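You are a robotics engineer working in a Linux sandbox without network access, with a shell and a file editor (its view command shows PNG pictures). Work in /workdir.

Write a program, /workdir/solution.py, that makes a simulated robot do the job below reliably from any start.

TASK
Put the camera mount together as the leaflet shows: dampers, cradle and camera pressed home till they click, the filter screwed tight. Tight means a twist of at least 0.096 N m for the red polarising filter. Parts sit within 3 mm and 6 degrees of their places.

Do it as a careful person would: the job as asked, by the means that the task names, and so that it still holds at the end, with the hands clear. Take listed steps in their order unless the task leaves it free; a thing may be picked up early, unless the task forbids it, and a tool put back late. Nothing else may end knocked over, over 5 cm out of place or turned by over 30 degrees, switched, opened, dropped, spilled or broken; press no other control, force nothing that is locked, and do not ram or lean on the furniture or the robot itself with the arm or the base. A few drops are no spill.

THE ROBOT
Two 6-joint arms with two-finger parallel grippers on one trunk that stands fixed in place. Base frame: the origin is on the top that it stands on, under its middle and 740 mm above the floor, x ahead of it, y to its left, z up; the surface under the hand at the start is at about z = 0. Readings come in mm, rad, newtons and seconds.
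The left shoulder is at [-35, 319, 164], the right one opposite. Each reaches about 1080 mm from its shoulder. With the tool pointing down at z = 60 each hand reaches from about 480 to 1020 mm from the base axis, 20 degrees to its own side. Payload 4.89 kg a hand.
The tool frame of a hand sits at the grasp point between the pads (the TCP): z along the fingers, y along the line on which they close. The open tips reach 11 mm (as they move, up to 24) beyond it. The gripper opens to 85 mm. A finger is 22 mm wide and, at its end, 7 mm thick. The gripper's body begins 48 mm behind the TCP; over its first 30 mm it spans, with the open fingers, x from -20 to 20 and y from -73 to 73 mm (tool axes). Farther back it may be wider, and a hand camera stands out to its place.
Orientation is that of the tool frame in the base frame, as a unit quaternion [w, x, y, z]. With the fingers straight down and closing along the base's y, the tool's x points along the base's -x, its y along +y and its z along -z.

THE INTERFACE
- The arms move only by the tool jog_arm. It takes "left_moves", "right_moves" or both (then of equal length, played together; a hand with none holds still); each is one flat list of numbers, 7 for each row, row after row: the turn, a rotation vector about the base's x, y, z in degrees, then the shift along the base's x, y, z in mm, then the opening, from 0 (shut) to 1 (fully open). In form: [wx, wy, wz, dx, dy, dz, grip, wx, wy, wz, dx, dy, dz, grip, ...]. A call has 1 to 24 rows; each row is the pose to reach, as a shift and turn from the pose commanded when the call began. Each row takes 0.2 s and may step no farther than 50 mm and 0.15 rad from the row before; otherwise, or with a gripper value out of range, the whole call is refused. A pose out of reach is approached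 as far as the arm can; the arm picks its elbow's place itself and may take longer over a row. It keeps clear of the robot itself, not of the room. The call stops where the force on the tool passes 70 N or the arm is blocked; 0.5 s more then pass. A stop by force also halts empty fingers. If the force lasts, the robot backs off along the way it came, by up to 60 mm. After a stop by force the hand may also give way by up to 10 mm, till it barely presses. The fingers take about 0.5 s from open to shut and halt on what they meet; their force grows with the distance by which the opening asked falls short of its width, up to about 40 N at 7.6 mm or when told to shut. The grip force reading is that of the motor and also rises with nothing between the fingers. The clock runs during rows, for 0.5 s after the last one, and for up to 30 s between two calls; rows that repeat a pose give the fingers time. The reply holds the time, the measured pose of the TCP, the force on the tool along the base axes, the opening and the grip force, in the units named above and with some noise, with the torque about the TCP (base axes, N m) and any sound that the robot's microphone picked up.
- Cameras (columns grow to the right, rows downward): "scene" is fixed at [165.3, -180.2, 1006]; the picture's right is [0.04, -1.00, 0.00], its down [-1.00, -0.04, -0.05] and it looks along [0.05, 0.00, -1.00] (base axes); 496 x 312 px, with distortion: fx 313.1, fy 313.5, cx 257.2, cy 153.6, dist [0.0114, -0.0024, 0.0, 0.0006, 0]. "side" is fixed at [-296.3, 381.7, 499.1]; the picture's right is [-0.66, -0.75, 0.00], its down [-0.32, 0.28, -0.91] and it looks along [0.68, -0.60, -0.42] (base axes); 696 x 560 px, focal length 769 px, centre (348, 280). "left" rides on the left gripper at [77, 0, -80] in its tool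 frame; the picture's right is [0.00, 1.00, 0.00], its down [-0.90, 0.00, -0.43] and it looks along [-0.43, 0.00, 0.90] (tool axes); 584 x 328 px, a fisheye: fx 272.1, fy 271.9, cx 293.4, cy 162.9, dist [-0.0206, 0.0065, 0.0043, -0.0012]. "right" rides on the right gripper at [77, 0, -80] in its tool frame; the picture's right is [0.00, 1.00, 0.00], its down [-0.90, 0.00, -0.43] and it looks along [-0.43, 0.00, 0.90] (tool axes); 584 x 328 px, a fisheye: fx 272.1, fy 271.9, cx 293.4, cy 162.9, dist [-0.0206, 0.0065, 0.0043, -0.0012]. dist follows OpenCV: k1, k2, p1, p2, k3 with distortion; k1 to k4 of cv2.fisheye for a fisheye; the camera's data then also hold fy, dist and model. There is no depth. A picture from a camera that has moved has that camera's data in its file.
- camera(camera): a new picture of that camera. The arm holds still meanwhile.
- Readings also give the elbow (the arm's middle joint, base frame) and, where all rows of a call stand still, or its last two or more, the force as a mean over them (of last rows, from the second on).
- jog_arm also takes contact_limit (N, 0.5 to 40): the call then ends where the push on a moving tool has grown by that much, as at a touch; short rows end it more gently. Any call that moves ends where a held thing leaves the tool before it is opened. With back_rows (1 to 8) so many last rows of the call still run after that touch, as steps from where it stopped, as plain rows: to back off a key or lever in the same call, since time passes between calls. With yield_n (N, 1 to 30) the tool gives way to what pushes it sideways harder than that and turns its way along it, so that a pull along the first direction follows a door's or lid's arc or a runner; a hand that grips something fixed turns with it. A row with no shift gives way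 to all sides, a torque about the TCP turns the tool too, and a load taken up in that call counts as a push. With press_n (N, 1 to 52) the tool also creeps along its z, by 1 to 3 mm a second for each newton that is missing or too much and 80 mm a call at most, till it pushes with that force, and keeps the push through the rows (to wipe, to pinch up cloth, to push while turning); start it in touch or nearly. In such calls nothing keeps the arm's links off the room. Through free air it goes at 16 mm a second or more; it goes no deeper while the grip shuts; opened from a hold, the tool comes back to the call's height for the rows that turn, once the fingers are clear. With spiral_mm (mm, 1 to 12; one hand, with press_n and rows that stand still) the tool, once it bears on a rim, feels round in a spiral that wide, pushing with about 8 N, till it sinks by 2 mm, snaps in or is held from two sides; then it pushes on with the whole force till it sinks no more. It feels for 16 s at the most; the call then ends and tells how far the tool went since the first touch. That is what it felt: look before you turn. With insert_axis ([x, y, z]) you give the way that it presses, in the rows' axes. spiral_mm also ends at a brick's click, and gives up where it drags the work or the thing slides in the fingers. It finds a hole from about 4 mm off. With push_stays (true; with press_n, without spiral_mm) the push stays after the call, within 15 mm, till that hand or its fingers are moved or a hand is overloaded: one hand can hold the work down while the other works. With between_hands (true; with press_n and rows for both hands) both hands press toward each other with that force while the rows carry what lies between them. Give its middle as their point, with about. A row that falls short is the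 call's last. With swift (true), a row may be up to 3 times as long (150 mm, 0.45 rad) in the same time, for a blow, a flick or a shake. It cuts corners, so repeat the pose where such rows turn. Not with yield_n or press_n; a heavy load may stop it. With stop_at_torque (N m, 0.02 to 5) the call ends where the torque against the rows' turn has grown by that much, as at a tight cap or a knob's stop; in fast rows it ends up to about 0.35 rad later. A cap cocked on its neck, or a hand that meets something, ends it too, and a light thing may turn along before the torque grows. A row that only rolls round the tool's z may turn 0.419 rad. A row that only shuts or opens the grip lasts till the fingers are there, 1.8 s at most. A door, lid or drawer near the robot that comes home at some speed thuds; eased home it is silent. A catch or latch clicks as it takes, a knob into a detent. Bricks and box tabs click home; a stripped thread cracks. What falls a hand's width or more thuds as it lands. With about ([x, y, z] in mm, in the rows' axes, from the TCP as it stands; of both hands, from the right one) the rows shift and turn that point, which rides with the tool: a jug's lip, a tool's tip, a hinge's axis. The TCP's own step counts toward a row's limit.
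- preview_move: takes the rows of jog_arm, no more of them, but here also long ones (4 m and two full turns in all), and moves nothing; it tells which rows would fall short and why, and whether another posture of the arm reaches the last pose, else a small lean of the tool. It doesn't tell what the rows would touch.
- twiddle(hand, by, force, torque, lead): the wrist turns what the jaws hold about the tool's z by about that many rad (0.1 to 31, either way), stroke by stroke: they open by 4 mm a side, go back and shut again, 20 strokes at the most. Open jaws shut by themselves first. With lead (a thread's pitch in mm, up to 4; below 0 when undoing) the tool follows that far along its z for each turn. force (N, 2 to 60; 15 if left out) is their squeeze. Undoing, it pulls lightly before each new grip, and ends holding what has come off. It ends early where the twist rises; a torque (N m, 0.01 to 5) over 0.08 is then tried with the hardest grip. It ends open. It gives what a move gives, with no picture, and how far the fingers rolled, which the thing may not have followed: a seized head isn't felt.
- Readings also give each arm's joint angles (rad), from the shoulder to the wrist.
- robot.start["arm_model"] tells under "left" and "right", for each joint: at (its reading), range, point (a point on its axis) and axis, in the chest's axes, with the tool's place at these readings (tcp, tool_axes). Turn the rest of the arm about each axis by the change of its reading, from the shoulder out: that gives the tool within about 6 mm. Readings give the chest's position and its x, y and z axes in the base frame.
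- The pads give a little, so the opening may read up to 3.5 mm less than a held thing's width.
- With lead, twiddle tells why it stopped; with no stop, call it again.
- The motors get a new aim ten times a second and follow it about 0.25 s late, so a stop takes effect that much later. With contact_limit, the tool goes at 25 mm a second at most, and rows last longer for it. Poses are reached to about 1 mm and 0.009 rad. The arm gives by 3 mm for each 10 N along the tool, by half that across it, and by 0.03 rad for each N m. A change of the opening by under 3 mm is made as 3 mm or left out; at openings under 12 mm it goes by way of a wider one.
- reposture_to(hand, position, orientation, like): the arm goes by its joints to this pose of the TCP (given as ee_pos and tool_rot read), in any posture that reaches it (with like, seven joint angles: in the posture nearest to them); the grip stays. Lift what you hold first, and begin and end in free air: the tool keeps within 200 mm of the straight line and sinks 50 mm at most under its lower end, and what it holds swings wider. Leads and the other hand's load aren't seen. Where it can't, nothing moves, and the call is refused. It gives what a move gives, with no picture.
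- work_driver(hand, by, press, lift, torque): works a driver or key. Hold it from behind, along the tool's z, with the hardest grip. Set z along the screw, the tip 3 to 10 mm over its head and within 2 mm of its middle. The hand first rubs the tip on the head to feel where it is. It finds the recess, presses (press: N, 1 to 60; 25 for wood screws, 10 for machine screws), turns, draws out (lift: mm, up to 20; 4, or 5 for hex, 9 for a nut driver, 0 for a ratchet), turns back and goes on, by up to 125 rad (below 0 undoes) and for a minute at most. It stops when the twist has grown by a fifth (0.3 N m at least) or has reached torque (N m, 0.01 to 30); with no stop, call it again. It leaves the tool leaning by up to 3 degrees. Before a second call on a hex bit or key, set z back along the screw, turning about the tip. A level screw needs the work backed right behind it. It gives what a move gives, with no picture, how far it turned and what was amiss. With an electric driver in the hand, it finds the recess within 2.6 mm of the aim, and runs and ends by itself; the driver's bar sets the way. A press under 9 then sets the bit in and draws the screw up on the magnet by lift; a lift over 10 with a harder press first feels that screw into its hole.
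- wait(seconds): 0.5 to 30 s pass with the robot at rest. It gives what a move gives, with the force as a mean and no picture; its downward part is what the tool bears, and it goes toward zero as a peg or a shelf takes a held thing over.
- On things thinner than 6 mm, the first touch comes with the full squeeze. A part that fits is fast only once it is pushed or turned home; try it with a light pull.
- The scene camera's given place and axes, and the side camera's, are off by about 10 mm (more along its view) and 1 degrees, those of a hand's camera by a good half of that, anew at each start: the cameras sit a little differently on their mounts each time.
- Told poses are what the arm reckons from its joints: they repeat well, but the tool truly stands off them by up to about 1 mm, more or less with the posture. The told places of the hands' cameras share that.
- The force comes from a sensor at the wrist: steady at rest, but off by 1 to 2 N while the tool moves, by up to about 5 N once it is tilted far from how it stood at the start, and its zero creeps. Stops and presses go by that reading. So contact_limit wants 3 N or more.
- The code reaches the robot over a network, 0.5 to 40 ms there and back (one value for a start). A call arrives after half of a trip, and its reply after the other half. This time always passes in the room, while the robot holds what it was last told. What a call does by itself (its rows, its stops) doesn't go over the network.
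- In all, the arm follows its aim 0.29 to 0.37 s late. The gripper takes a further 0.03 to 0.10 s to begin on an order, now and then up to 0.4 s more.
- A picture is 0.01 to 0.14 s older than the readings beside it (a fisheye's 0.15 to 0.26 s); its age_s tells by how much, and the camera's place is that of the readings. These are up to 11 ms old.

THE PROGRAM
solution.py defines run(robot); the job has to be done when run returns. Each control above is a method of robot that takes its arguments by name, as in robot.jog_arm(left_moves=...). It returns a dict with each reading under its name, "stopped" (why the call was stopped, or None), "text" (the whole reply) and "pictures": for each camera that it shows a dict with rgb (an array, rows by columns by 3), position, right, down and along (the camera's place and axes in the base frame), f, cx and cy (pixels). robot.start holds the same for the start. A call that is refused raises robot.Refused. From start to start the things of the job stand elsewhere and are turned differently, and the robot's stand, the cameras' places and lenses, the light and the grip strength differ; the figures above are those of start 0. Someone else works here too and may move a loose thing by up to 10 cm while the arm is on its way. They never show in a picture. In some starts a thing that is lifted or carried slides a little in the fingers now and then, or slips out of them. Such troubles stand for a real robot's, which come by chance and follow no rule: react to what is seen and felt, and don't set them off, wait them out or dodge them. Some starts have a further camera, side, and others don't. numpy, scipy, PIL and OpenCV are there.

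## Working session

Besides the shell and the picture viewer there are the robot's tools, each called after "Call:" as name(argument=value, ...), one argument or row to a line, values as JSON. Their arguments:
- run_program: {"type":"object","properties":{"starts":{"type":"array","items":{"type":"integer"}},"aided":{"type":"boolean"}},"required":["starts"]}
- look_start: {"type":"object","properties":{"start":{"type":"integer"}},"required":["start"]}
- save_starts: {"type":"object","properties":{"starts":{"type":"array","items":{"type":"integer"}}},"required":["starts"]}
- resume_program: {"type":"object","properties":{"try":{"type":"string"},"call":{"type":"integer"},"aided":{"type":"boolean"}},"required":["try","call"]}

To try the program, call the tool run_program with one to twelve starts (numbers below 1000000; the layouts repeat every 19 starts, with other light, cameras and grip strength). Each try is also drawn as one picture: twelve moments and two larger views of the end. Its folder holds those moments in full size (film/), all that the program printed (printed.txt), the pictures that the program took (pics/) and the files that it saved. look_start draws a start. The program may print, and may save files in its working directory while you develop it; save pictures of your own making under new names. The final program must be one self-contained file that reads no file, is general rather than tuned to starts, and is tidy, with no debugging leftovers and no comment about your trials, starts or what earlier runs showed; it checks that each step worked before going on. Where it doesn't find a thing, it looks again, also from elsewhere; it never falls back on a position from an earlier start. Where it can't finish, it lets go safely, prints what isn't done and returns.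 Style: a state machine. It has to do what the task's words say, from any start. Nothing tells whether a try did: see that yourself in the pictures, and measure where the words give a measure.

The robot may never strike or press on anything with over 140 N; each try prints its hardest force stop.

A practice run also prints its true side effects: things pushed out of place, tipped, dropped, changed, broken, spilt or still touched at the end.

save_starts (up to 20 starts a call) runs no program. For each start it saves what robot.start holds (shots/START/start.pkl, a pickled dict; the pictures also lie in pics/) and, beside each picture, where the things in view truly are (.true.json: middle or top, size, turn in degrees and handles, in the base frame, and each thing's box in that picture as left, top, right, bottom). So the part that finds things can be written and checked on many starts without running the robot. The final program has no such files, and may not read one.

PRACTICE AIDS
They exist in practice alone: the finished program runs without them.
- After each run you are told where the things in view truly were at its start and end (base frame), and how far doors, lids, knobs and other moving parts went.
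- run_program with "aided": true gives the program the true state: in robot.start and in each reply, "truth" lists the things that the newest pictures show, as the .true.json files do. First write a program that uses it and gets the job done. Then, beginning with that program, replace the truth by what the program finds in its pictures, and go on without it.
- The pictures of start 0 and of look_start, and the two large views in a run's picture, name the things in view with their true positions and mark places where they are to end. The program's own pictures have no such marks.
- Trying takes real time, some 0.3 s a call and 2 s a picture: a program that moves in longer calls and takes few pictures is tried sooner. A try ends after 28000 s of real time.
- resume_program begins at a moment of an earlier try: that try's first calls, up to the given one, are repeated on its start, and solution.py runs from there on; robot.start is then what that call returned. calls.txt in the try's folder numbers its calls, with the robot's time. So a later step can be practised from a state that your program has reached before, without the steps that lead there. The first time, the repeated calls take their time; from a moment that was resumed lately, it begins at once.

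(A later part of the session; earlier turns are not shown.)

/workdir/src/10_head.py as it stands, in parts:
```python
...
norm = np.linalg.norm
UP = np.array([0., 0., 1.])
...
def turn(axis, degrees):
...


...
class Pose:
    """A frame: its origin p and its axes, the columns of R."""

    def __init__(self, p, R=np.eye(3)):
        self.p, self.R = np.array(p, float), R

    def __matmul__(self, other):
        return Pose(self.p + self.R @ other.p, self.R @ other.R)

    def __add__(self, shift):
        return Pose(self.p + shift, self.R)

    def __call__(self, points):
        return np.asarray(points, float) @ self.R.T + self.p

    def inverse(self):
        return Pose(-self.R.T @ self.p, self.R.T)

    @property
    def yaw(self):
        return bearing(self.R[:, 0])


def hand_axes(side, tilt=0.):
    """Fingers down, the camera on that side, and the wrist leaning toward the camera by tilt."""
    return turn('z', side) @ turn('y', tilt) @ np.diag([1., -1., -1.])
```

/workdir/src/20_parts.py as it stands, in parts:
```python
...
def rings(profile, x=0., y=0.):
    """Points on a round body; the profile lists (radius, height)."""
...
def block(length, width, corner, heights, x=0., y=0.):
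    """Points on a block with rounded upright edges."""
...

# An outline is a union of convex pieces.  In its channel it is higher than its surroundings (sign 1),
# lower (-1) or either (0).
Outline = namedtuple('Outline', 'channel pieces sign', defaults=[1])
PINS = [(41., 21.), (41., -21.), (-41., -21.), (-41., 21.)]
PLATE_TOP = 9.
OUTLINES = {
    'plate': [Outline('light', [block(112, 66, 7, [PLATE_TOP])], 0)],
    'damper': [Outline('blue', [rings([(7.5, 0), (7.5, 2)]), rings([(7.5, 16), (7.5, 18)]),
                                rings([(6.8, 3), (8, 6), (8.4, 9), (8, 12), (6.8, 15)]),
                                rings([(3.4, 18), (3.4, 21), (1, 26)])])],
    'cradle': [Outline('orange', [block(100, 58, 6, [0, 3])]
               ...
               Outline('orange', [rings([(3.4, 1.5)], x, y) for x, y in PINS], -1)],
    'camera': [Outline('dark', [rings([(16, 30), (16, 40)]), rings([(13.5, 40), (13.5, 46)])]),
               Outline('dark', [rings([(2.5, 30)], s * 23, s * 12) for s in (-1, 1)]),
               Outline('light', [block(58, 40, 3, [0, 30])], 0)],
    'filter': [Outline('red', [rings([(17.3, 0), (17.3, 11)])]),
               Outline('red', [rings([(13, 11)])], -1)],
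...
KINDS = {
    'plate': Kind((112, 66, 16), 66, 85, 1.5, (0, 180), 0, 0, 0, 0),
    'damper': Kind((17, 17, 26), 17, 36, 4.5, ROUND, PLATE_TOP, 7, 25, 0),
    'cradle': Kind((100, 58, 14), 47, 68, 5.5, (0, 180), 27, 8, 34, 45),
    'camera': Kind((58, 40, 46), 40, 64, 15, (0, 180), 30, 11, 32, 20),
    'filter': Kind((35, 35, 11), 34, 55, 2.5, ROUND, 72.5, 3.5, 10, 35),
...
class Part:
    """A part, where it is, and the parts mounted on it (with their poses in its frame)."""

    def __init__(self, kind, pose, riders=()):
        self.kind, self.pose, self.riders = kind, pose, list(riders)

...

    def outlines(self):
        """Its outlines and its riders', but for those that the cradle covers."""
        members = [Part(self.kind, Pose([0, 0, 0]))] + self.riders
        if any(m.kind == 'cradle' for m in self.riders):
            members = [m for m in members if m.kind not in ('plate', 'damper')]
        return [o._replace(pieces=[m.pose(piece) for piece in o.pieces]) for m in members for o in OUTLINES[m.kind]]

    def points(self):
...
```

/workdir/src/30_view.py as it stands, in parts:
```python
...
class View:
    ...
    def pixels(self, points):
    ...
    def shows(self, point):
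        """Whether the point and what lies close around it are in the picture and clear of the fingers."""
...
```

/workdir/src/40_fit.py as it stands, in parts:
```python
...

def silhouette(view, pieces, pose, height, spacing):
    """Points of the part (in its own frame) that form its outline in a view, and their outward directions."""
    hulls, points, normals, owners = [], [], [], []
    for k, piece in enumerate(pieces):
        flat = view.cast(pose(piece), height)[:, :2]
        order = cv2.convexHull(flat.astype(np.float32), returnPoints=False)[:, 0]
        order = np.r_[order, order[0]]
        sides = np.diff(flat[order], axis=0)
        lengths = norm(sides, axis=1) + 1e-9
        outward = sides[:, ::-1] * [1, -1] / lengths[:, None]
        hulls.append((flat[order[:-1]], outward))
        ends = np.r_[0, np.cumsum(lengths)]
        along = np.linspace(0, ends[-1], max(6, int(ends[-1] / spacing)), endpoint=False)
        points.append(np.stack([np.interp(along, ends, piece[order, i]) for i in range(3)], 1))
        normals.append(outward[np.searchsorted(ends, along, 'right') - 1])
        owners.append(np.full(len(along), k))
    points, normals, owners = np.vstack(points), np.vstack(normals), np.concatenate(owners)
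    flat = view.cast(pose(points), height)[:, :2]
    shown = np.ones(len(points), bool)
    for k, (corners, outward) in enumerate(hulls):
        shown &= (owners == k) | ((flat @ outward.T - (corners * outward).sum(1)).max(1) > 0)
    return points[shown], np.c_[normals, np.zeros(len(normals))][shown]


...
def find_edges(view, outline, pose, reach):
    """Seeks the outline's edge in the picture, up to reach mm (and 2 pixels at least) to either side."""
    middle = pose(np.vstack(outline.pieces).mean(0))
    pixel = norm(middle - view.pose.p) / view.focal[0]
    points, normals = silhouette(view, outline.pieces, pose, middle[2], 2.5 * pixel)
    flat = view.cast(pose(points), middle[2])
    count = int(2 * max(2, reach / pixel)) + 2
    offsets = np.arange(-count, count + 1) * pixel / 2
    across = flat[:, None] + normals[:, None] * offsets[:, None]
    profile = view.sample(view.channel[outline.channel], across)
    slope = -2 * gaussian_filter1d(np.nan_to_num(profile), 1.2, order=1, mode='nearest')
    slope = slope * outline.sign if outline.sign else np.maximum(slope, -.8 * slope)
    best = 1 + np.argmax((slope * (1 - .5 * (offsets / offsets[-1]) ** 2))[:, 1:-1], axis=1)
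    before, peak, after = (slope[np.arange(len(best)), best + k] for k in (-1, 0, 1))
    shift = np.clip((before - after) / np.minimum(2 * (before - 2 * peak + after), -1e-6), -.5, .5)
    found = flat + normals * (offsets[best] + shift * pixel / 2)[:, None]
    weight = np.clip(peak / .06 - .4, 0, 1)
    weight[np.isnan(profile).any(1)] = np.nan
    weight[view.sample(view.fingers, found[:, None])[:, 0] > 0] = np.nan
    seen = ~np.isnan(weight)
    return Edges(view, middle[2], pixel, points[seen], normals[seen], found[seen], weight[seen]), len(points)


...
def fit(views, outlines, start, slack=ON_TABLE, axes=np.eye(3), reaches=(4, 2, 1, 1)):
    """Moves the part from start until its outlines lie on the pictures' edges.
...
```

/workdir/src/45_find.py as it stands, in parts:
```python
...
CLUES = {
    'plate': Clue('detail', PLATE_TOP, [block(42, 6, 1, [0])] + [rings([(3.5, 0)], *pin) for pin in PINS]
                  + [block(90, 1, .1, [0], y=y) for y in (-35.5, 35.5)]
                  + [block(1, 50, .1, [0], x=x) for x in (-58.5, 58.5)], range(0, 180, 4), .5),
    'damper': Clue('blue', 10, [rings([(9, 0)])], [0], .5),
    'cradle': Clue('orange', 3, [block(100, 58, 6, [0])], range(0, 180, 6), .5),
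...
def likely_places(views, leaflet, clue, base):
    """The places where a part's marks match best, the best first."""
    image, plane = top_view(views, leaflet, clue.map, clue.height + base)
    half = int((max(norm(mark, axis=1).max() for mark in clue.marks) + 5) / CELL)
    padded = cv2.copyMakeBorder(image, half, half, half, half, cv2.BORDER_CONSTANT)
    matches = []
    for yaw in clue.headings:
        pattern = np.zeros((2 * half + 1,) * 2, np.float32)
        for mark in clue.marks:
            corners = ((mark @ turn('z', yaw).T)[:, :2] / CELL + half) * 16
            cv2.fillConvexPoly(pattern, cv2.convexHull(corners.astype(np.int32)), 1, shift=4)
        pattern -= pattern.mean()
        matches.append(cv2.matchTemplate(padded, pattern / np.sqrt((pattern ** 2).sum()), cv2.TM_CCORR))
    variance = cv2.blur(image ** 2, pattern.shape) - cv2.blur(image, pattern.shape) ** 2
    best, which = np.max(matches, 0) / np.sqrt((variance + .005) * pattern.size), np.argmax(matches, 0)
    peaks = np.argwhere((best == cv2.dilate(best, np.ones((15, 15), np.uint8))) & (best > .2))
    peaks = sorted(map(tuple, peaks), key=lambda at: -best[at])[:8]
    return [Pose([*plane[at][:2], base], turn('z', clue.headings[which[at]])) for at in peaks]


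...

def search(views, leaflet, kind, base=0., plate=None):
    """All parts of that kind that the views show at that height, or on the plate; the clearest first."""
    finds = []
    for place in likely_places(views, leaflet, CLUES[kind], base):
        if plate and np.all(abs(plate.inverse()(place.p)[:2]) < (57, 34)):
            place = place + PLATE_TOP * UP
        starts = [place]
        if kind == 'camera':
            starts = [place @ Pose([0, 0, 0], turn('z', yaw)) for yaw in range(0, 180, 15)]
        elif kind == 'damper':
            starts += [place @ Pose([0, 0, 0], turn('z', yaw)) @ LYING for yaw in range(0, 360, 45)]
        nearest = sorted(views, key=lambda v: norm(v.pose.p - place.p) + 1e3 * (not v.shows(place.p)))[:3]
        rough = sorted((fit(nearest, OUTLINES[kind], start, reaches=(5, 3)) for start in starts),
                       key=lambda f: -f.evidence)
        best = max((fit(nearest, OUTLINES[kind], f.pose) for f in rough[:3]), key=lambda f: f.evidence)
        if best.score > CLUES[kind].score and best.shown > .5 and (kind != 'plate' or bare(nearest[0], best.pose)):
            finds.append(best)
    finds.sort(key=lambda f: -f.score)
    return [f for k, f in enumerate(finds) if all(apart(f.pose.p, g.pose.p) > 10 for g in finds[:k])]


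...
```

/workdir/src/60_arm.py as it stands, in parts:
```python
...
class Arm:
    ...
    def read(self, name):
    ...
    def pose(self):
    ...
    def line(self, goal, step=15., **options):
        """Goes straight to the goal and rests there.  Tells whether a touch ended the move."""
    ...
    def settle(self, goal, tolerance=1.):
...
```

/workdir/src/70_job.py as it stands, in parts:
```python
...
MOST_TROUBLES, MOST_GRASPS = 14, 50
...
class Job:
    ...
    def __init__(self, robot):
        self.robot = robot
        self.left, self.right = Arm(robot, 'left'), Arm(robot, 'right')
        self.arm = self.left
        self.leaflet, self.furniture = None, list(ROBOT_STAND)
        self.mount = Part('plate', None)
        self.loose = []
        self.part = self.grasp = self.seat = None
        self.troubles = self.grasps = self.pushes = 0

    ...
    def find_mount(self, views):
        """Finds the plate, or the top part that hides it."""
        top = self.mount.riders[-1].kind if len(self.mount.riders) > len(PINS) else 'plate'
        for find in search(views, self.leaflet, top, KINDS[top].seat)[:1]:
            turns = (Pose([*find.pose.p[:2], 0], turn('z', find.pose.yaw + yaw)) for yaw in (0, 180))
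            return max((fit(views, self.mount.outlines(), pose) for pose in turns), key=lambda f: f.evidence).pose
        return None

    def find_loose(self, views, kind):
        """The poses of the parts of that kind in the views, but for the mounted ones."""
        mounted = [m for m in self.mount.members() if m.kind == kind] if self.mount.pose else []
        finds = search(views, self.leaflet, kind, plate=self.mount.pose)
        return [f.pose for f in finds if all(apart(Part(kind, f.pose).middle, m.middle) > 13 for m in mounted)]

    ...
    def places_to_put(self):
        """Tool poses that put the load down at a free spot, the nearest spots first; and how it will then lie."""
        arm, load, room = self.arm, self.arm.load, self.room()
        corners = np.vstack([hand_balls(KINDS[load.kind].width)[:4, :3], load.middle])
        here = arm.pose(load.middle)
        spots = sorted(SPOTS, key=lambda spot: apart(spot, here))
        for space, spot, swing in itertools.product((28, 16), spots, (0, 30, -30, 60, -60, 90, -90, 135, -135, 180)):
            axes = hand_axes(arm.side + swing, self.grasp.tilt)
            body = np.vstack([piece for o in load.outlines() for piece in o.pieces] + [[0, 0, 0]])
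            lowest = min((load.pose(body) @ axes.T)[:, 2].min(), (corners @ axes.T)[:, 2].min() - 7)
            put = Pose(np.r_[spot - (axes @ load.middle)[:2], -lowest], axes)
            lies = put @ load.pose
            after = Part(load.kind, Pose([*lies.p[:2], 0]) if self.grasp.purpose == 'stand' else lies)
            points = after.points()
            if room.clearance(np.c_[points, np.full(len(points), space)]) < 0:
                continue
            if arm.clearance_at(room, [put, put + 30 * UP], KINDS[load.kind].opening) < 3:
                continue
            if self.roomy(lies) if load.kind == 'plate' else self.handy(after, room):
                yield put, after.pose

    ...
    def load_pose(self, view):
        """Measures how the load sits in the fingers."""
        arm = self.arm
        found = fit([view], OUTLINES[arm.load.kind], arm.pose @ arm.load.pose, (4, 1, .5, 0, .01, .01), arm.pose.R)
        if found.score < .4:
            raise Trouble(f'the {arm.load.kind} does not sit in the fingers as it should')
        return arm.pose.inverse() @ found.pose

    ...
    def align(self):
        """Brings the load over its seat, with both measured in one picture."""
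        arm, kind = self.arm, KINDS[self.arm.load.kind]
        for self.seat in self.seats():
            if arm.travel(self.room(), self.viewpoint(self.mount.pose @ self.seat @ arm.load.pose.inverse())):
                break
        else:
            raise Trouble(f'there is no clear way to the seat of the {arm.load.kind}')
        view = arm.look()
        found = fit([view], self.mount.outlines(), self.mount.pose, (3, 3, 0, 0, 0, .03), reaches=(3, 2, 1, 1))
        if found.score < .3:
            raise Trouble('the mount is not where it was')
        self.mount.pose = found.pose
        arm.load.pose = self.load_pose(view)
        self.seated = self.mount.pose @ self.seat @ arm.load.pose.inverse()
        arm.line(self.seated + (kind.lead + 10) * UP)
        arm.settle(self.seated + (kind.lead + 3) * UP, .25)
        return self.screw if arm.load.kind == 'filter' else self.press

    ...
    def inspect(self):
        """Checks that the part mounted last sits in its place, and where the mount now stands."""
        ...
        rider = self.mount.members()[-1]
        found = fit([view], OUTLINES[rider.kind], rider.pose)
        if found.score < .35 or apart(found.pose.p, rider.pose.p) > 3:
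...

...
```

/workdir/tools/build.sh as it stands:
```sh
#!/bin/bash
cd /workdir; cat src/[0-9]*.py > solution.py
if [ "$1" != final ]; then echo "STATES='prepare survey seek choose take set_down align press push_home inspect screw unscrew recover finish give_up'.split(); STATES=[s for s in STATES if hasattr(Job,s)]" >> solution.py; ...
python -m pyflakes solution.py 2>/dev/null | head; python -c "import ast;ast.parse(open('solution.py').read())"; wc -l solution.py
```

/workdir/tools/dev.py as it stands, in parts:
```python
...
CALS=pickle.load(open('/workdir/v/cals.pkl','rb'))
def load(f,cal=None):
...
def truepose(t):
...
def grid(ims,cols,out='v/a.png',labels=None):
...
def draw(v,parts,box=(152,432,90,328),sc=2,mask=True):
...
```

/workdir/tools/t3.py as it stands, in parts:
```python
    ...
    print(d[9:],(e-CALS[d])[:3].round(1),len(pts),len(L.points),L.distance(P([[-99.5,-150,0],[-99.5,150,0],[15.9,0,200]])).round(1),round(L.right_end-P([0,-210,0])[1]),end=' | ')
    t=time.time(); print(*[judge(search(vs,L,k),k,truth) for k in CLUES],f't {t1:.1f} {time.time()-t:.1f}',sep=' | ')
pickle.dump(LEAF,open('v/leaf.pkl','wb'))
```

View /workdir/v/a.png

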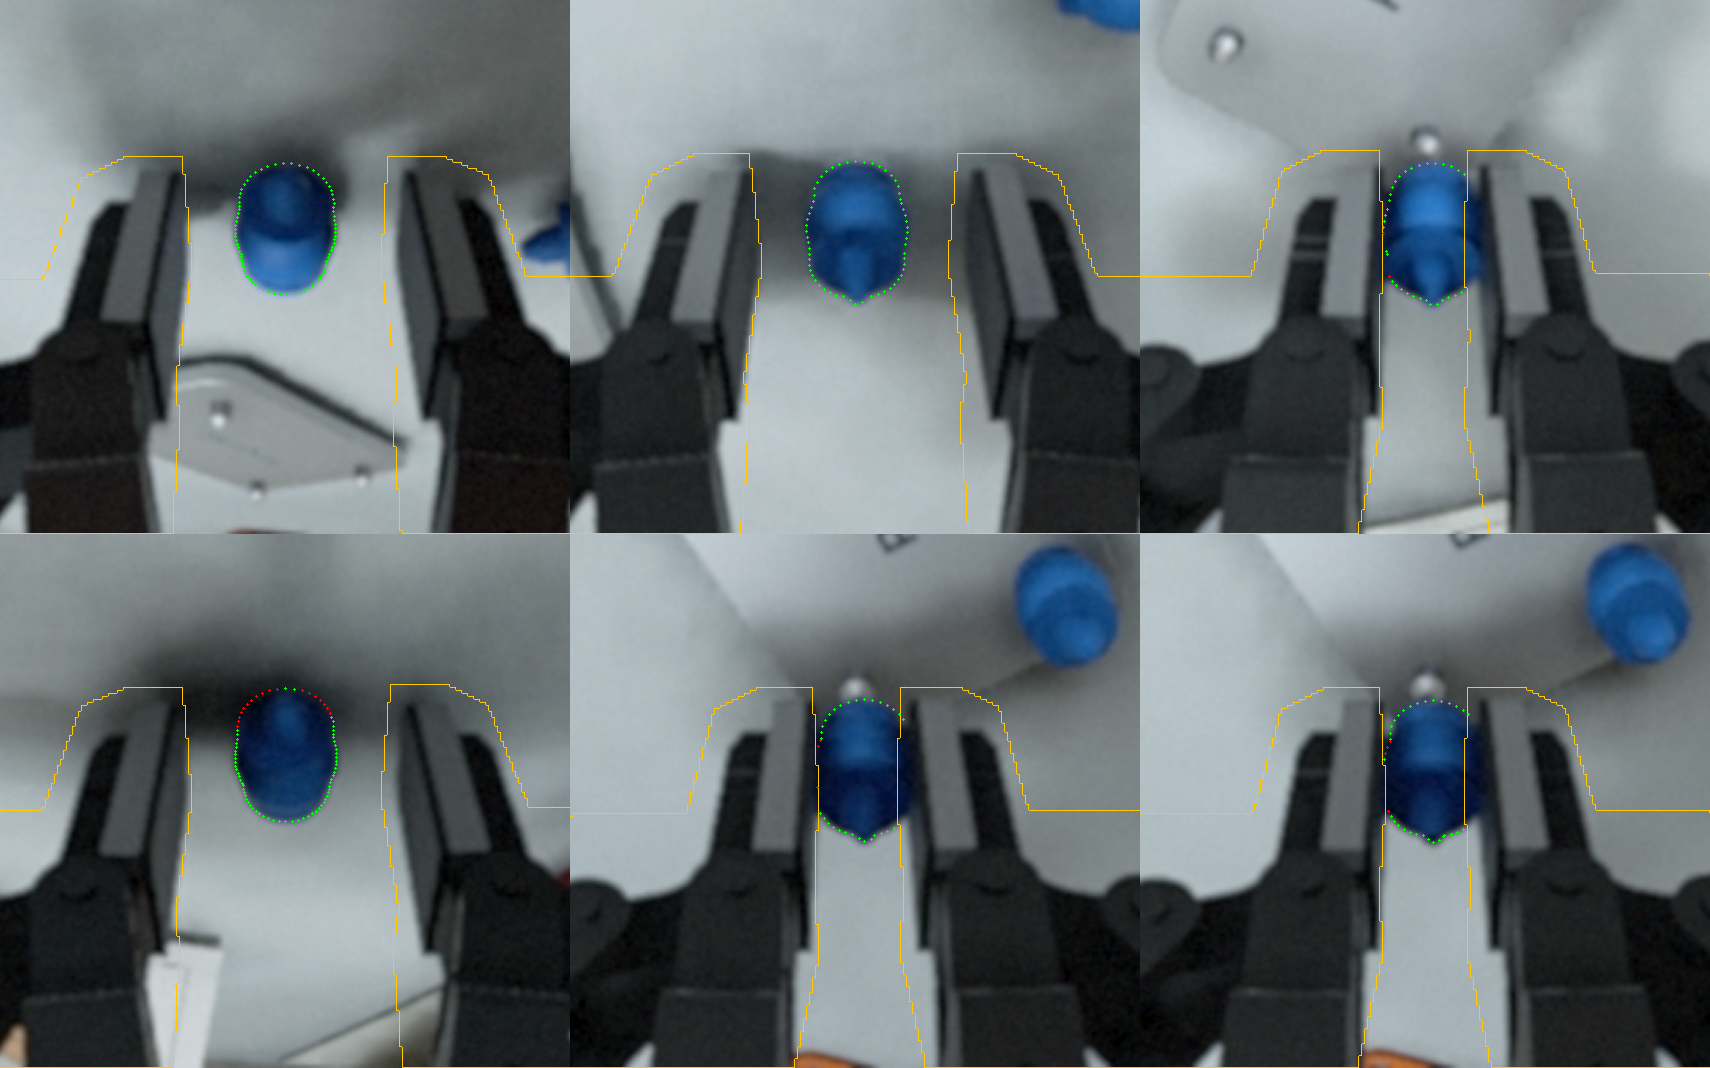

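```bash
cd /workdir && cat > /tmp/e.py <<'E'
import sys; sys.path.insert(0,'tools'); from sub import sub
sub('''arm.settle(Pose([*axis[:2], height], start.R), .4)''','''arm.settle(Pose([*start.p[:2], height], start.R), .4)''',
'''self.part = self.grasp = self.seat = None''','''self.part = self.grasp = self.seat = None''',
'''        self.seated = self.mount.pose @ self.seat @ arm.load.pose.inverse()
        arm.line(self.seated + (kind.lead + 10) * UP)
        arm.settle(self.seated + (kind.lead + 3) * UP, .25)''','''        seated = self.mount.pose @ self.seat @ arm.load.pose.inverse()
        arm.line(seated + (kind.lead + 10) * UP)
        arm.settle(seated + (kind.lead + 3) * UP, .25)''',
'MOST_TROUBLES, MOST_GRASPS = 14, 50','MOST_TROUBLES, MOST_GRASPS = 4, 50')
E
python /tmp/e.py; tools/build.sh
```

```text
1293 solution.py
```

Call:
run_program(
  starts=[10],
  aided=true,
)

```text
start 10: the program ran to its end; ended at 648 s after 364 calls; force stops 0; side effects: none; picture: runs/016_start10/film.png
truly, at the start (base frame, mm): mount plate middle [361.0, -113.0, 8.0], turned 126.0 degrees; blue rubber damper middle [363.0, 25.0, 8.0], turned -86.0 degrees; blue rubber damper middle [156.0, 8.0, 8.0], turned 129.0 degrees; blue rubber damper middle [487.0, -306.0, 8.0], turned -176.0 degrees; blue rubber damper middle [419.0, 21.0, 8.0], turned 22.0 degrees; orange camera cradle middle [374.0, -366.0, 7.0], turned -114.0 degrees; white survey camera middle [174.0, -64.0, 23.0], turned 84.0 degrees; red polarising filter middle [194.0, -237.0, 6.0], turned 64.0 degrees; camera mount leaflet middle [633.0, -161.0, 133.0], turned -90.0 degrees; thruster leaflet middle [632.0, 350.0, 133.0], turned -90.0 degrees; scrap tray middle [368.0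, 150.0, 12.0], turned 0.0 degrees; yellow spinner cone middle [338.0, 350.0, 116.0], turned -90.0 degrees; knurled propeller nut middle [338.0, 350.0, 96.0], turned -90.0 degrees; blue clamp washer middle [338.0, 350.0, 85.0], turned -90.0 degrees; new propeller middle [338.0, 350.0, 76.0], turned -90.0 degrees
truly, at the end (base frame, mm): mount plate middle [363.0, -114.0, 8.0], turned 129.0 degrees; blue rubber damper middle [321.0, -95.0, 22.0], turned 128.0 degrees; blue rubber damper middle [372.0, -159.0, 22.0], turned -72.0 degrees; blue rubber damper middle [405.0, -132.0, 22.0], turned -123.0 degrees; blue rubber damper middle [354.0, -69.0, 22.0], turned 137.0 degrees; orange camera cradle middle [363.0, -114.0, 34.0], turned -51.0 degrees; white survey camera middle [363.0, -114.0, 53.0], turned 129.0 degrees; red polarising filter middle [363.0, -114.0, 78.0], turned 126.0 degrees; camera mount leaflet middle [633.0, -161.0, 133.0], turned -90.0 degrees; scrap tray middle [368.0, 150.0, 12.0], turned 0.0 degrees
The camera mount is put together.
grasps 13 calls 364
```

```bash
cd /workdir && grep -v ' look ' runs/016*/log.txt | sed -n '5,400p' | sed 's/stopped in row/row/; s/(left hand): //; s/the force on the tool/F/' | cut -c1-215 | awk 'NR>58' | tail -110
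```

```text
set_down damper t245.6 cpu12
   #146 t253.8 l {'contact_limit': 3.5} [397.8, -264.2, 26.2] -26 aim [397.7, -264.2, 20.6] F [-0.5, 1.7, 0.9] Mz -0.12 gap 12.5 40.6 ["row 13 F changed by as much as was asked; the commanded pose now lies on the ro
choose damper t257.2 cpu12
take damper t257.2 cpu12
   #156 t272.0 l {'contact_limit': 5} [406.2, -266.1, 27.6] 87 aim [406.1, -266.6, 28.0] F [-0.2, 0.7, 0.4] Mz 0.02 gap 36.5 0.0 
      fit take/blue [405.8, -266.1, 0.0] d [-0.4, 0.5, 0.0] w [0.0, 0.0, -4.6] score 0.79 shown 1.00
   #158 t273.8 l {} [406.2, -266.1, 27.5] 87 aim [406.2, -266.1, 27.6] F [-0.2, 0.7, 0.6] Mz 0.02 gap 16.3 39.4 
   grasp left mount 0 0
align damper t275.3 cpu13
      fit align/light [361.3, -111.6, 0.0] d [1.0, 0.1, 0.0] w [0.0, 0.0, 0.6] score 0.61 shown 0.90
      fit load_pose/blue [401.7, -132.1, 25.7] d [-0.4, 1.0, 0.1] w [0.0, -0.0, 0.0] score 0.71 shown 0.51
press damper t286.0 cpu13
   #168 t291.3 l {'contact_limit': 25} [401.7, -133.1, 34.6] 157 aim [401.8, -132.8, 25.8] F [-4.7, 2.5, 21.6] Mz 0.02 gap 16.3 39.5 ['heard: snap']
inspect damper t295.6 cpu13
      fit locate/light [362.2, -111.8, 0.0] d [0.8, -0.2, 0.0] w [0.0, 0.0, -0.6] score 0.61 shown 1.00
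      fit inspect/blue [402.2, -132.5, 9.0] d [-1.0, 0.4, 0.0] w [0.0, 0.0, -2.0] score 0.84 shown 1.00
choose damper t299.9 cpu13
take damper t299.9 cpu13
   #182 t311.6 l {'contact_limit': 5} [153.0, 11.6, 24.8] 128 aim [153.0, 12.2, 24.9] F [-0.3, 0.2, 0.4] Mz 0.0 gap 36.5 0.0 
      fit take/blue [147.8, 18.9, 8.4] d [-0.3, 0.4, 0.0] w [0.0, -0.0, 0.7] score 0.83 shown 1.00
   #184 t313.4 l {} [152.9, 11.7, 24.8] 128 aim [153.0, 11.6, 24.8] F [0.1, 0.4, 0.3] Mz 0.0 gap 12.5 40.5 
   grasp left move 0 0
set_down damper t314.9 cpu13
   #188 t321.6 l {'contact_limit': 3.5} [248.5, -29.2, 24.0] 158 aim [248.1, -29.2, 20.5] F [-0.1, 0.8, 0.9] Mz 0.03 gap 12.5 40.1 ["row 14 F changed by as much as was asked; the commanded pose now lies on the row's
choose damper t325.0 cpu14
take damper t325.0 cpu14
   #199 t342.5 l {'contact_limit': 5} [257.1, -32.7, 26.1] -22 aim [256.5, -32.9, 26.3] F [0.2, -0.2, 0.8] Mz 0.01 gap 35.8 0.1 
      fit take/blue [242.7, -27.3, 8.4] d [1.6, -0.5, 0.0] w [0.0, -0.0, 1.1] score 0.70 shown 1.00
   #201 t344.2 l {} [256.1, -32.6, 26.2] -22 aim [257.1, -32.7, 26.1] F [-0.1, -0.5, 1.3] Mz -0.01 gap 12.5 39.4 
   grasp left stand 20 -45
set_down damper t345.5 cpu14
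   #206 t355.5 l {'contact_limit': 3.5} [255.5, -42.7, 26.0] 113 aim [255.5, -42.6, 20.3] F [-0.9, -1.4, 1.8] Mz -0.11 gap 12.5 40.1 ["row 11 F changed by as much as was asked; the commanded pose now lies on the row
choose damper t358.9 cpu14
take damper t358.9 cpu14
   #216 t371.4 l {'contact_limit': 5} [252.3, -33.5, 28.3] 119 aim [252.2, -33.2, 28.0] F [0.1, 0.9, 0.8] Mz 0.02 gap 36.5 0.2 
      fit take/blue [252.4, -33.4, 0.0] d [0.2, -0.2, 0.0] w [0.0, 0.0, -13.9] score 0.81 shown 1.00
   #218 t373.1 l {} [252.3, -33.6, 28.3] 119 aim [252.3, -33.5, 28.3] F [0.0, 0.7, 0.3] Mz 0.02 gap 16.3 39.6 
   grasp left mount 0 0
align damper t374.6 cpu15
      fit align/light [362.7, -112.6, 0.0] d [0.5, -0.8, 0.0] w [0.0, 0.0, -0.2] score 0.58 shown 0.93
      fit load_pose/blue [370.3, -157.8, 25.8] d [-0.5, 1.5, 0.1] w [0.0, -0.1, 0.0] score 0.74 shown 0.46
press damper t385.4 cpu15
   #228 t390.8 l {'contact_limit': 25} [368.5, -158.5, 36.2] 96 aim [367.9, -158.6, 27.0] F [-3.3, 5.4, 21.6] Mz 0.0 gap 16.3 39.8 ['heard: snap']
inspect damper t394.6 cpu15
      fit locate/light [362.3, -113.5, 0.0] d [-0.3, -0.9, 0.0] w [0.0, 0.0, -0.1] score 0.61 shown 1.00
      fit inspect/blue [368.7, -158.6, 9.0] d [-0.3, 0.5, 0.0] w [0.0, 0.0, -8.2] score 0.82 shown 1.00
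choose damper t398.7 cpu15
take cradle t398.7 cpu15
   #242 t410.3 l {'contact_limit': 5} [374.0, -366.0, 25.6] 67 aim [374.0, -365.9, 26.3] F [-0.1, 0.6, 0.6] Mz 0.01 gap 67.8 0.2 
      fit take/orange [374.6, -366.1, 0.0] d [0.6, -0.2, 0.0] w [0.0, 0.0, 0.1] score 0.57 shown 1.00
   #244 t412.1 l {} [373.9, -365.6, 25.8] 67 aim [374.0, -366.0, 25.6] F [0.0, 0.6, 0.5] Mz -0.01 gap 47.4 39.9 
   grasp left mount 0 0
align cradle t413.6 cpu15
      fit align/light [363.2, -113.4, 0.0] d [0.9, 0.1, 0.0] w [0.0, 0.0, 0.4] score 0.39 shown 1.00
      fit load_pose/orange [388.8, -150.4, 43.4] d [-0.5, 0.7, 1.8] w [0.0, 0.2, 0.4] score 0.88 shown 0.73
press cradle t425.3 cpu16
   #254 t430.8 l {'contact_limit': 34} [361.8, -113.7, 53.2] 126 aim [362.1, -113.2, 41.2] F [-5.8, 7.7, 29.6] Mz -0.02 gap 47.4 39.5 ['heard: snap']
inspect cradle t434.4 cpu16
      fit locate/orange [362.8, -113.8, 0.0] d [-0.4, -0.4, 0.0] w [0.0, 0.0, -0.3] score 0.72 shown 1.00
      fit inspect/orange [362.8, -113.8, 27.0] d [0.0, 0.0, 0.0] w [0.0, 0.0, 0.0] score 0.73 shown 1.00
choose cradle t438.3 cpu16
take camera t438.3 cpu16
   #268 t451.6 l {'contact_limit': 5} [174.5, -63.5, 37.0] 84 aim [174.2, -64.1, 36.8] F [0.2, 0.7, 0.2] Mz 0.02 gap 64.3 0.0 
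      fit take/dark [174.0, -63.6, 0.0] d [-0.2, 0.5, 0.0] w [0.0, 0.0, -0.1] score 0.36 shown 1.00
   #270 t453.4 l {} [174.6, -63.5, 37.3] 84 aim [174.5, -63.5, 37.0] F [0.2, 0.5, 0.2] Mz 0.02 gap 40.0 39.4 
   grasp left mount 0 0
align camera t454.8 cpu17
      fit align/orange [363.0, -113.8, 0.0] d [0.2, -0.0, 0.0] w [0.0, 0.0, 0.4] score 0.58 shown 0.89
      fit load_pose/dark [375.5, -130.6, 49.7] d [-0.4, 0.8, 1.1] w [0.0, -0.2, -0.3] score 0.51 shown 0.73
press camera t466.1 cpu17
   #280 t471.6 l {'contact_limit': 32} [362.2, -113.9, 67.4] 125 aim [361.6, -113.3, 54.8] F [-6.0, 7.3, 28.0] Mz 0.0 gap 40.0 39.5 ['heard: snap']
inspect camera t475.8 cpu17
      fit locate/orange [363.0, -113.5, 0.0] d [-0.0, 0.3, 0.0] w [0.0, 0.0, -0.4] score 0.61 shown 1.00
      fit inspect/dark [362.9, -113.5, 30.0] d [-0.0, 0.1, 0.0] w [0.0, 0.0, -0.2] score 0.61 shown 1.00
choose camera t479.8 cpu17
take filter t479.8 cpu17
   #294 t491.1 l {'contact_limit': 5} [193.0, -235.3, 24.3] 107 aim [193.4, -235.0, 25.0] F [0.0, 0.3, 0.4] Mz 0.02 gap 55.0 0.0 
      fit take/red [193.1, -234.4, 0.0] d [-0.3, 0.6, 0.0] w [0.0, 0.0, -13.9] score 0.73 shown 1.00
   #296 t492.8 l {} [193.5, -235.3, 24.4] 107 aim [193.0, -235.3, 24.3] F [0.1, 0.5, 0.3] Mz 0.02 gap 34.9 39.6 
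   grasp left mount 0 0
align filter t494.1 cpu17
      fit align/orange [363.1, -113.3, 0.0] d [0.2, 0.3, 0.0] w [0.0, 0.0, 0.1] score 0.61 shown 1.00
      fit load_pose/red [396.7, -127.5, 84.9] d [-1.5, 1.1, 0.9] w [0.0, 0.9, -0.0] score 0.69 shown 0.81
screw filter t507.4 cpu18
   #307 t509.8 l {'contact_limit': 4} [361.4, -113.9, 99.0] 156 aim [360.8, -113.4, 94.8] F [0.3, 0.3, 1.0] Mz 0.0 gap 34.9 39.6 ["row 9 F changed by as much as was asked; the commanded pose now lies on the row's li
   #308 t516.4 l {'press_n': 10, 'stop_at_torque': 0.1} [364.5, -114.8, 98.6] -24 aim [361.4, -113.9, 99.0] F [-3.4, -2.3, 11.2] Mz 0.04 gap 34.9 39.2 
   #315 t531.1 l {} [360.9, -113.7, 98.6] 156 aim [361.3, -113.7, 98.4] F [-0.8, 1.4, 0.4] Mz 0.01 gap 34.9 39.8 
   #316 t536.4 l {'press_n': 10, 'stop_at_torque': 0.1} [364.7, -114.6, 98.3] -24 aim [360.9, -113.7, 98.6] F [-3.9, -2.1, 8.7] Mz 0.06 gap 34.9 39.7 
   #323 t551.1 l {} [361.2, -113.6, 98.9] 156 aim [361.2, -113.9, 98.7] F [0.0, 1.0, 2.4] Mz -0.02 gap 34.9 39.4 
   #324 t559.6 l {'press_n': 10, 'stop_at_torque': 0.1} [364.2, -114.2, 98.7] -24 aim [361.2, -113.6, 98.9] F [-3.9, 0.7, 9.8] Mz 0.05 gap 34.9 39.2 
   #331 t574.3 l {} [361.7, -113.7, 98.2] 156 aim [361.1, -113.8, 98.1] F [-0.2, 0.9, 0.0] Mz -0.02 gap 34.9 39.4 
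   #332 t579.6 l {'press_n': 10, 'stop_at_torque': 0.1} [364.3, -114.0, 98.0] -24 aim [361.7, -113.7, 98.2] F [-1.2, -0.1, 9.2] Mz 0.03 gap 34.9 39.8 
   #339 t594.5 l {} [361.8, -113.6, 98.4] 156 aim [361.8, -113.7, 98.2] F [-0.2, 1.0, 0.8] Mz 0.01 gap 34.9 39.3 
   #340 t599.8 l {'press_n': 10, 'stop_at_torque': 0.1} [363.8, -114.3, 97.9] -24 aim [361.8, -113.6, 98.4] F [-1.4, 0.3, 11.3] Mz 0.02 gap 34.9 39.8 
   #347 t614.5 l {} [362.4, -114.0, 98.2] 156 aim [362.4, -114.5, 98.0] F [0.2, 0.7, 0.0] Mz 0.01 gap 34.9 39.6 
   #348 t619.7 l {'press_n': 10, 'stop_at_torque': 0.1} [362.7, -113.6, 97.2] -8 aim [362.4, -114.0, 98.2] F [0.4, 0.2, 0.7] Mz -0.09 gap 34.9 39.9 ['row 22 the torque grew by the amount asked; the commanded pose is
   #355 t633.8 l {} [361.7, -113.9, 98.0] 156 aim [361.5, -114.0, 97.8] F [0.2, 0.6, 0.4] Mz 0.0 gap 32.3 40.1 
   #356 t636.2 l {'press_n': 10, 'stop_at_torque': 0.14} [361.8, -113.8, 98.0] 148 aim [361.7, -113.9, 98.0] F [0.0, 0.5, 0.7] Mz -0.08 gap 32.3 39.3 ['row 5 the torque grew by the amount asked; the commanded pose i
inspect filter t639.6 cpu18
      fit locate/orange [362.9, -113.0, 0.0] d [-0.2, 0.3, 0.0] w [0.0, 0.0, 3.2] score 0.47 shown 1.00
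      fit inspect/red [362.2, -112.6, 72.5] d [-0.2, -0.0, 0.0] w [0.0, 0.0, -20.5] score 0.65 shown 1.00
choose filter t643.7 cpu18
finish filter t643.7 cpu18
```

View /workdir/runs/016_start10/film.png

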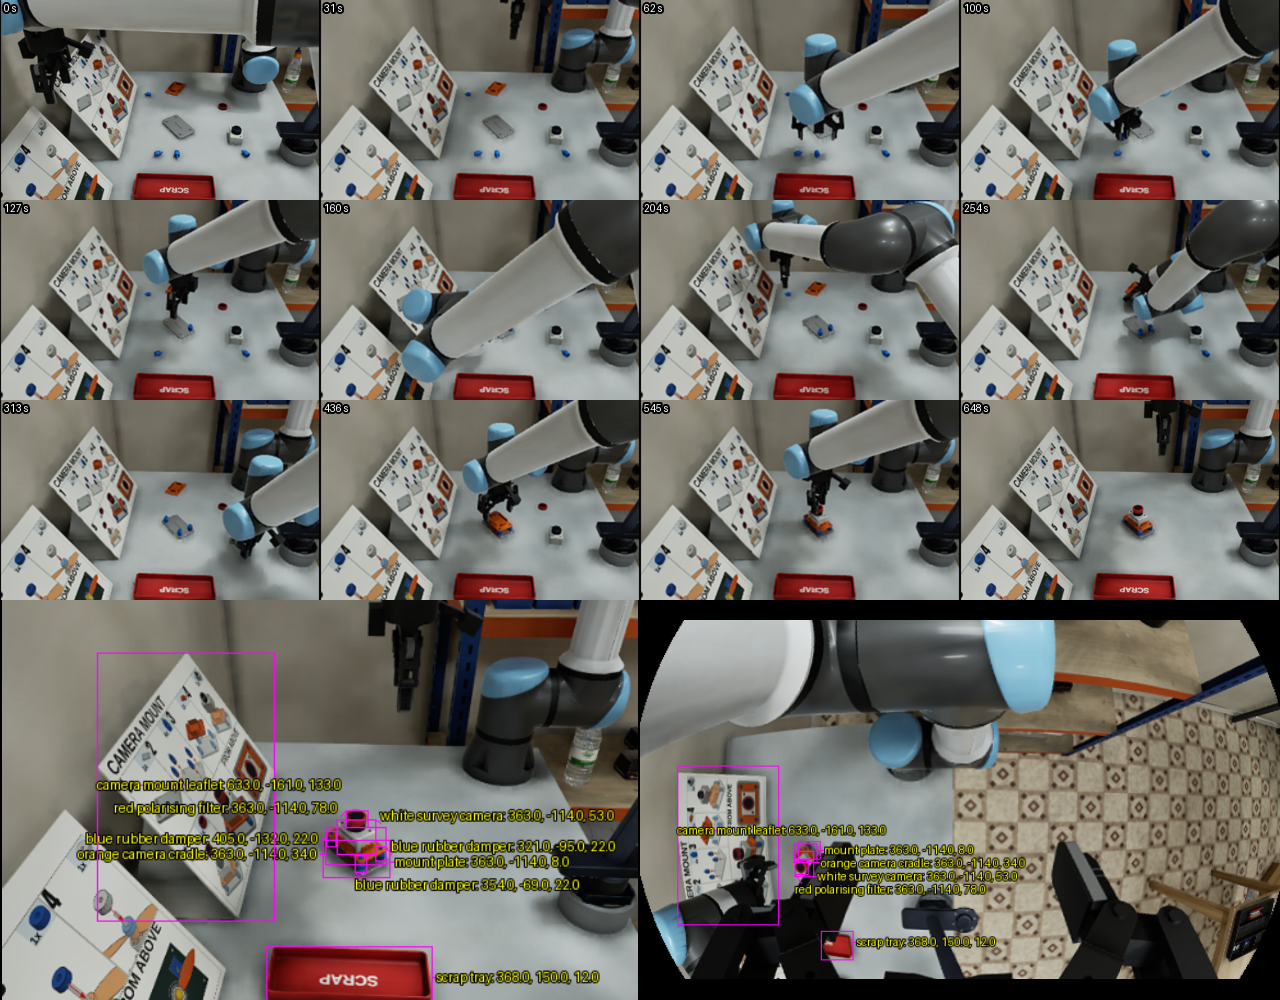

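```bash
cd /workdir && grep -h 'torque grew' runs/01[0-3]*/printed.txt | head -2 | cut -c1-400; tail -12 runs/016*/calls.txt | cut -c1-400
```

```text
353 630.6 s jog_arm
354 631.9 s jog_arm
355 633.8 s jog_arm
356 636.2 s jog_arm
357 637.9 s jog_arm
358 639.6 s jog_arm
359 641.3 s jog_arm
360 642.4 s jog_arm
361 643.7 s jog_arm
362 643.7 s camera
363 646.6 s jog_arm
364 647.9 s jog_arm
```

```bash
cd /workdir && cat > /tmp/e.py <<'E'
import sys; sys.path.insert(0,'tools'); from sub import sub
sub('''# An outline is a union of convex pieces.  In its channel it is higher than its surroundings (sign 1),
# lower (-1) or either (0).
Outline = namedtuple('Outline', 'channel pieces sign', defaults=[1])
''','''# An outline is a union of convex pieces, hidden in places by the covers.  In its channel it is higher
# than its surroundings (sign 1), lower (-1) or either (0).  A part's outlines are listed from below.
Outline = namedtuple('Outline', 'channel pieces sign covers', defaults=[1, ()])
''','''    'camera': [Outline('dark', [rings([(16, 30), (16, 40)]), rings([(13.5, 40), (13.5, 46)])]),
               Outline('dark', [rings([(2.5, 30)], s * 23, s * 12) for s in (-1, 1)]),
               Outline('light', [block(58, 40, 3, [0, 30])], 0)],
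''','''    'camera': [Outline('light', [block(58, 40, 3, [0, 30])], 0),
               Outline('dark', [rings([(2.5, 30)], s * 23, s * 12) for s in (-1, 1)]),
               Outline('dark', [rings([(16, 30), (16, 40)]), rings([(13.5, 40), (13.5, 46)])])],
''','''    def __init__(self, kind, pose, riders=()):''','''    def __init__(self, kind, pose=None, riders=()):''',
'''    def outlines(self):
        """Its outlines and its riders', but for those that the cradle covers."""
        members = [Part(self.kind, Pose([0, 0, 0]))] + self.riders
        if any(m.kind == 'cradle' for m in self.riders):
            members = [m for m in members if m.kind not in ('plate', 'damper')]
        return [o._replace(pieces=[m.pose(piece) for piece in o.pieces]) for m in members for o in OUTLINES[m.kind]]
''','''    @property
    def cradled(self):
        return any(rider.kind == 'cradle' for rider in self.riders)

    def outlines(self, *covers):
        """Its outlines and its riders', but for those under the cradle."""
        members = self.riders[len(PINS):] if self.cradled else [Part(self.kind, Pose([0, 0, 0]))] + self.riders
        layers = [o._replace(pieces=[m.pose(piece) for piece in o.pieces]) for m in members for o in OUTLINES[m.kind]]
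        solids = [np.vstack(layer.pieces) for layer in layers] + list(covers)
        return [layer._replace(covers=solids[k + 1:]) for k, layer in enumerate(layers)]

    def surface(self):
        """Points on the outside of the part and its riders."""
        return np.vstack([m.pose(piece) for m in self.members() for o in OUTLINES[m.kind] for piece in o.pieces])
''','''def silhouette(view, pieces, pose, height, spacing):''','''def silhouette(view, outline, pose, height, spacing):''',
'''    for k, piece in enumerate(pieces):
        flat''','''    for k, piece in enumerate([*outline.pieces, *outline.covers]):
        flat''',
'''    shown = np.ones(len(points), bool)
''','''    shown = owners < len(outline.pieces)
''','''silhouette(view, outline.pieces, pose''','''silhouette(view, outline, pose''',
'''    middle = pose(np.vstack(outline.pieces).mean(0))
''','''    middle = pose(np.vstack(outline.pieces).mean(0))
''',
'''def search(views, leaflet, kind, base=0., plate=None):
    """All parts of that kind that the views show at that height, or on the plate; the clearest first."""
    finds = []
    for place in likely_places(views, leaflet, CLUES[kind], base):
''','''def search(views, leaflet, part, plate=None):
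    """All parts like that one that the views show on the table or on the plate, the clearest first."""
    kind = 'cradle' if part.cradled else part.kind
    finds, outlines = [], part.outlines()
    for place in likely_places(views, leaflet, CLUES[kind], KINDS[kind].seat * part.cradled):
''','''        starts = [place]
        if kind == 'camera':''','''        starts = [place]
        if part.riders:
            starts.append(place @ Pose([0, 0, 0], turn('z', 180)))
        elif kind == 'camera':''',
'''fit(nearest, OUTLINES[kind], start, reaches''','''fit(nearest, outlines, start, reaches''',
'''fit(nearest, OUTLINES[kind], f.pose)''','''fit(nearest, outlines, f.pose)''',
'''return [Pose([*plane[at][:2], base], turn''','''return [Pose([*plane[at][:2], 0], turn''',
'''        top = self.mount.riders[-1].kind if len(self.mount.riders) > len(PINS) else 'plate'
        for find in search(views, self.leaflet, top, KINDS[top].seat)[:1]:
            turns = (Pose([*find.pose.p[:2], 0], turn('z', find.pose.yaw + yaw)) for yaw in (0, 180))
            return max((fit(views, self.mount.outlines(), pose) for pose in turns), key=lambda f: f.evidence).pose
        return None
''','''        return next((find.pose for find in search(views, self.leaflet, self.mount)), None)
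''','''        """Finds the plate, or the top part that hides it."""
''','','''search(views, self.leaflet, kind, plate=self.mount.pose)''','''search(views, self.leaflet, Part(kind), self.mount.pose)''',
'''Part('plate', None)''','''Part('plate')''',
'''            body = np.vstack([piece for o in load.outlines() for piece in o.pieces] + [[0, 0, 0]])
            lowest = min((load.pose(body) @ axes.T)[:, 2].min(), (corners @ axes.T)[:, 2].min() - 7)
''','''            lowest = min((body @ axes.T)[:, 2].min(), (corners @ axes.T)[:, 2].min() - 7)
''','''        here = arm.pose(load.middle)
''','''        here, body = arm.pose(load.middle), np.vstack([load.surface(), load.pose.p])
''','''fit([view], OUTLINES[arm.load.kind], arm.pose''','''fit([view], arm.load.outlines(), arm.pose''',
'''fit([view], OUTLINES[rider.kind], rider.pose)''','''fit([view], rider.outlines(), rider.pose)''',
'''        found = fit([view], self.mount.outlines(), self.mount.pose, (3, 3, 0, 0, 0, .03), reaches=(3, 2, 1, 1))
''','''        arm.load.pose = self.load_pose(view)
        cover = (self.mount.pose.inverse() @ arm.pose)(arm.load.surface())
        found = fit([view], self.mount.outlines(cover), self.mount.pose, (3, 3, 0, 0, 0, .03), reaches=(3, 2, 1, 1))
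''','''        self.mount.pose = found.pose
        arm.load.pose = self.load_pose(view)
''','''        self.mount.pose = found.pose
''')
s=open('tools/t3.py').read().replace("search(vs,L,k)","search(vs,L,Part(k))"); open('tools/t3.py','w').write(s)
E
python /tmp/e.py; ls runs/005_start0/; cat > /tmp/a.py <<'E'
exec(open('tools/dev.py').read())
ims=[];lab=[]
for d in sorted(CALS):
    truth=json.load(open(d+'/truth.json'))
    best=None
    for f in sorted(glob.glob(d+'/*.pkl')):
        if 'cal' in os.path.basename(f): continue
        try: v=load(f)
        except Exception: continue
        for t in v.truth or []:
            if t['name']=='mount plate':
                P=truepose(t)[1]; dd=norm(P.p-v.pose.p)
                if v.shows(P.p) and (best is None or dd<best[0]): best=(dd,v,P)
    if best:
        dd,v,P=best; f=fit([v],Part('plate').outlines(),P); lab.append(f'{d[9:]} {dd:.0f} {f.score:.2f}')
        c=v.pixels(f.pose.p); x=int(np.clip(c[0]-110,0,364)); y=int(np.clip(c[1]-110,0,108))
        ims.append(draw(v,[Part('plate',f.pose)],box=(x,x+220,y,y+220),sc=2,mask=False))
grid(ims,4,labels=lab)
E
python /tmp/a.py
```

```text
cal0.pkl
cal0.png
cal1.pkl
cal1.png
cal2.pkl
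cal2.png
cal3.pkl
cal3.png
cal4.pkl
cal4.png
cal5.pkl
cal5.png
calls.txt
camera0.pkl
camera0.png
camera1.pkl
camera1.png
cradle0.pkl
cradle0.png
cradle1.pkl
cradle1.png
damper0.pkl
damper0.png
damper1.pkl
damper1.png
film
film.png
filter0.pkl
filter0.png
filter1.pkl
filter1.png
pics
printed.txt
solution.py
truth.json
```

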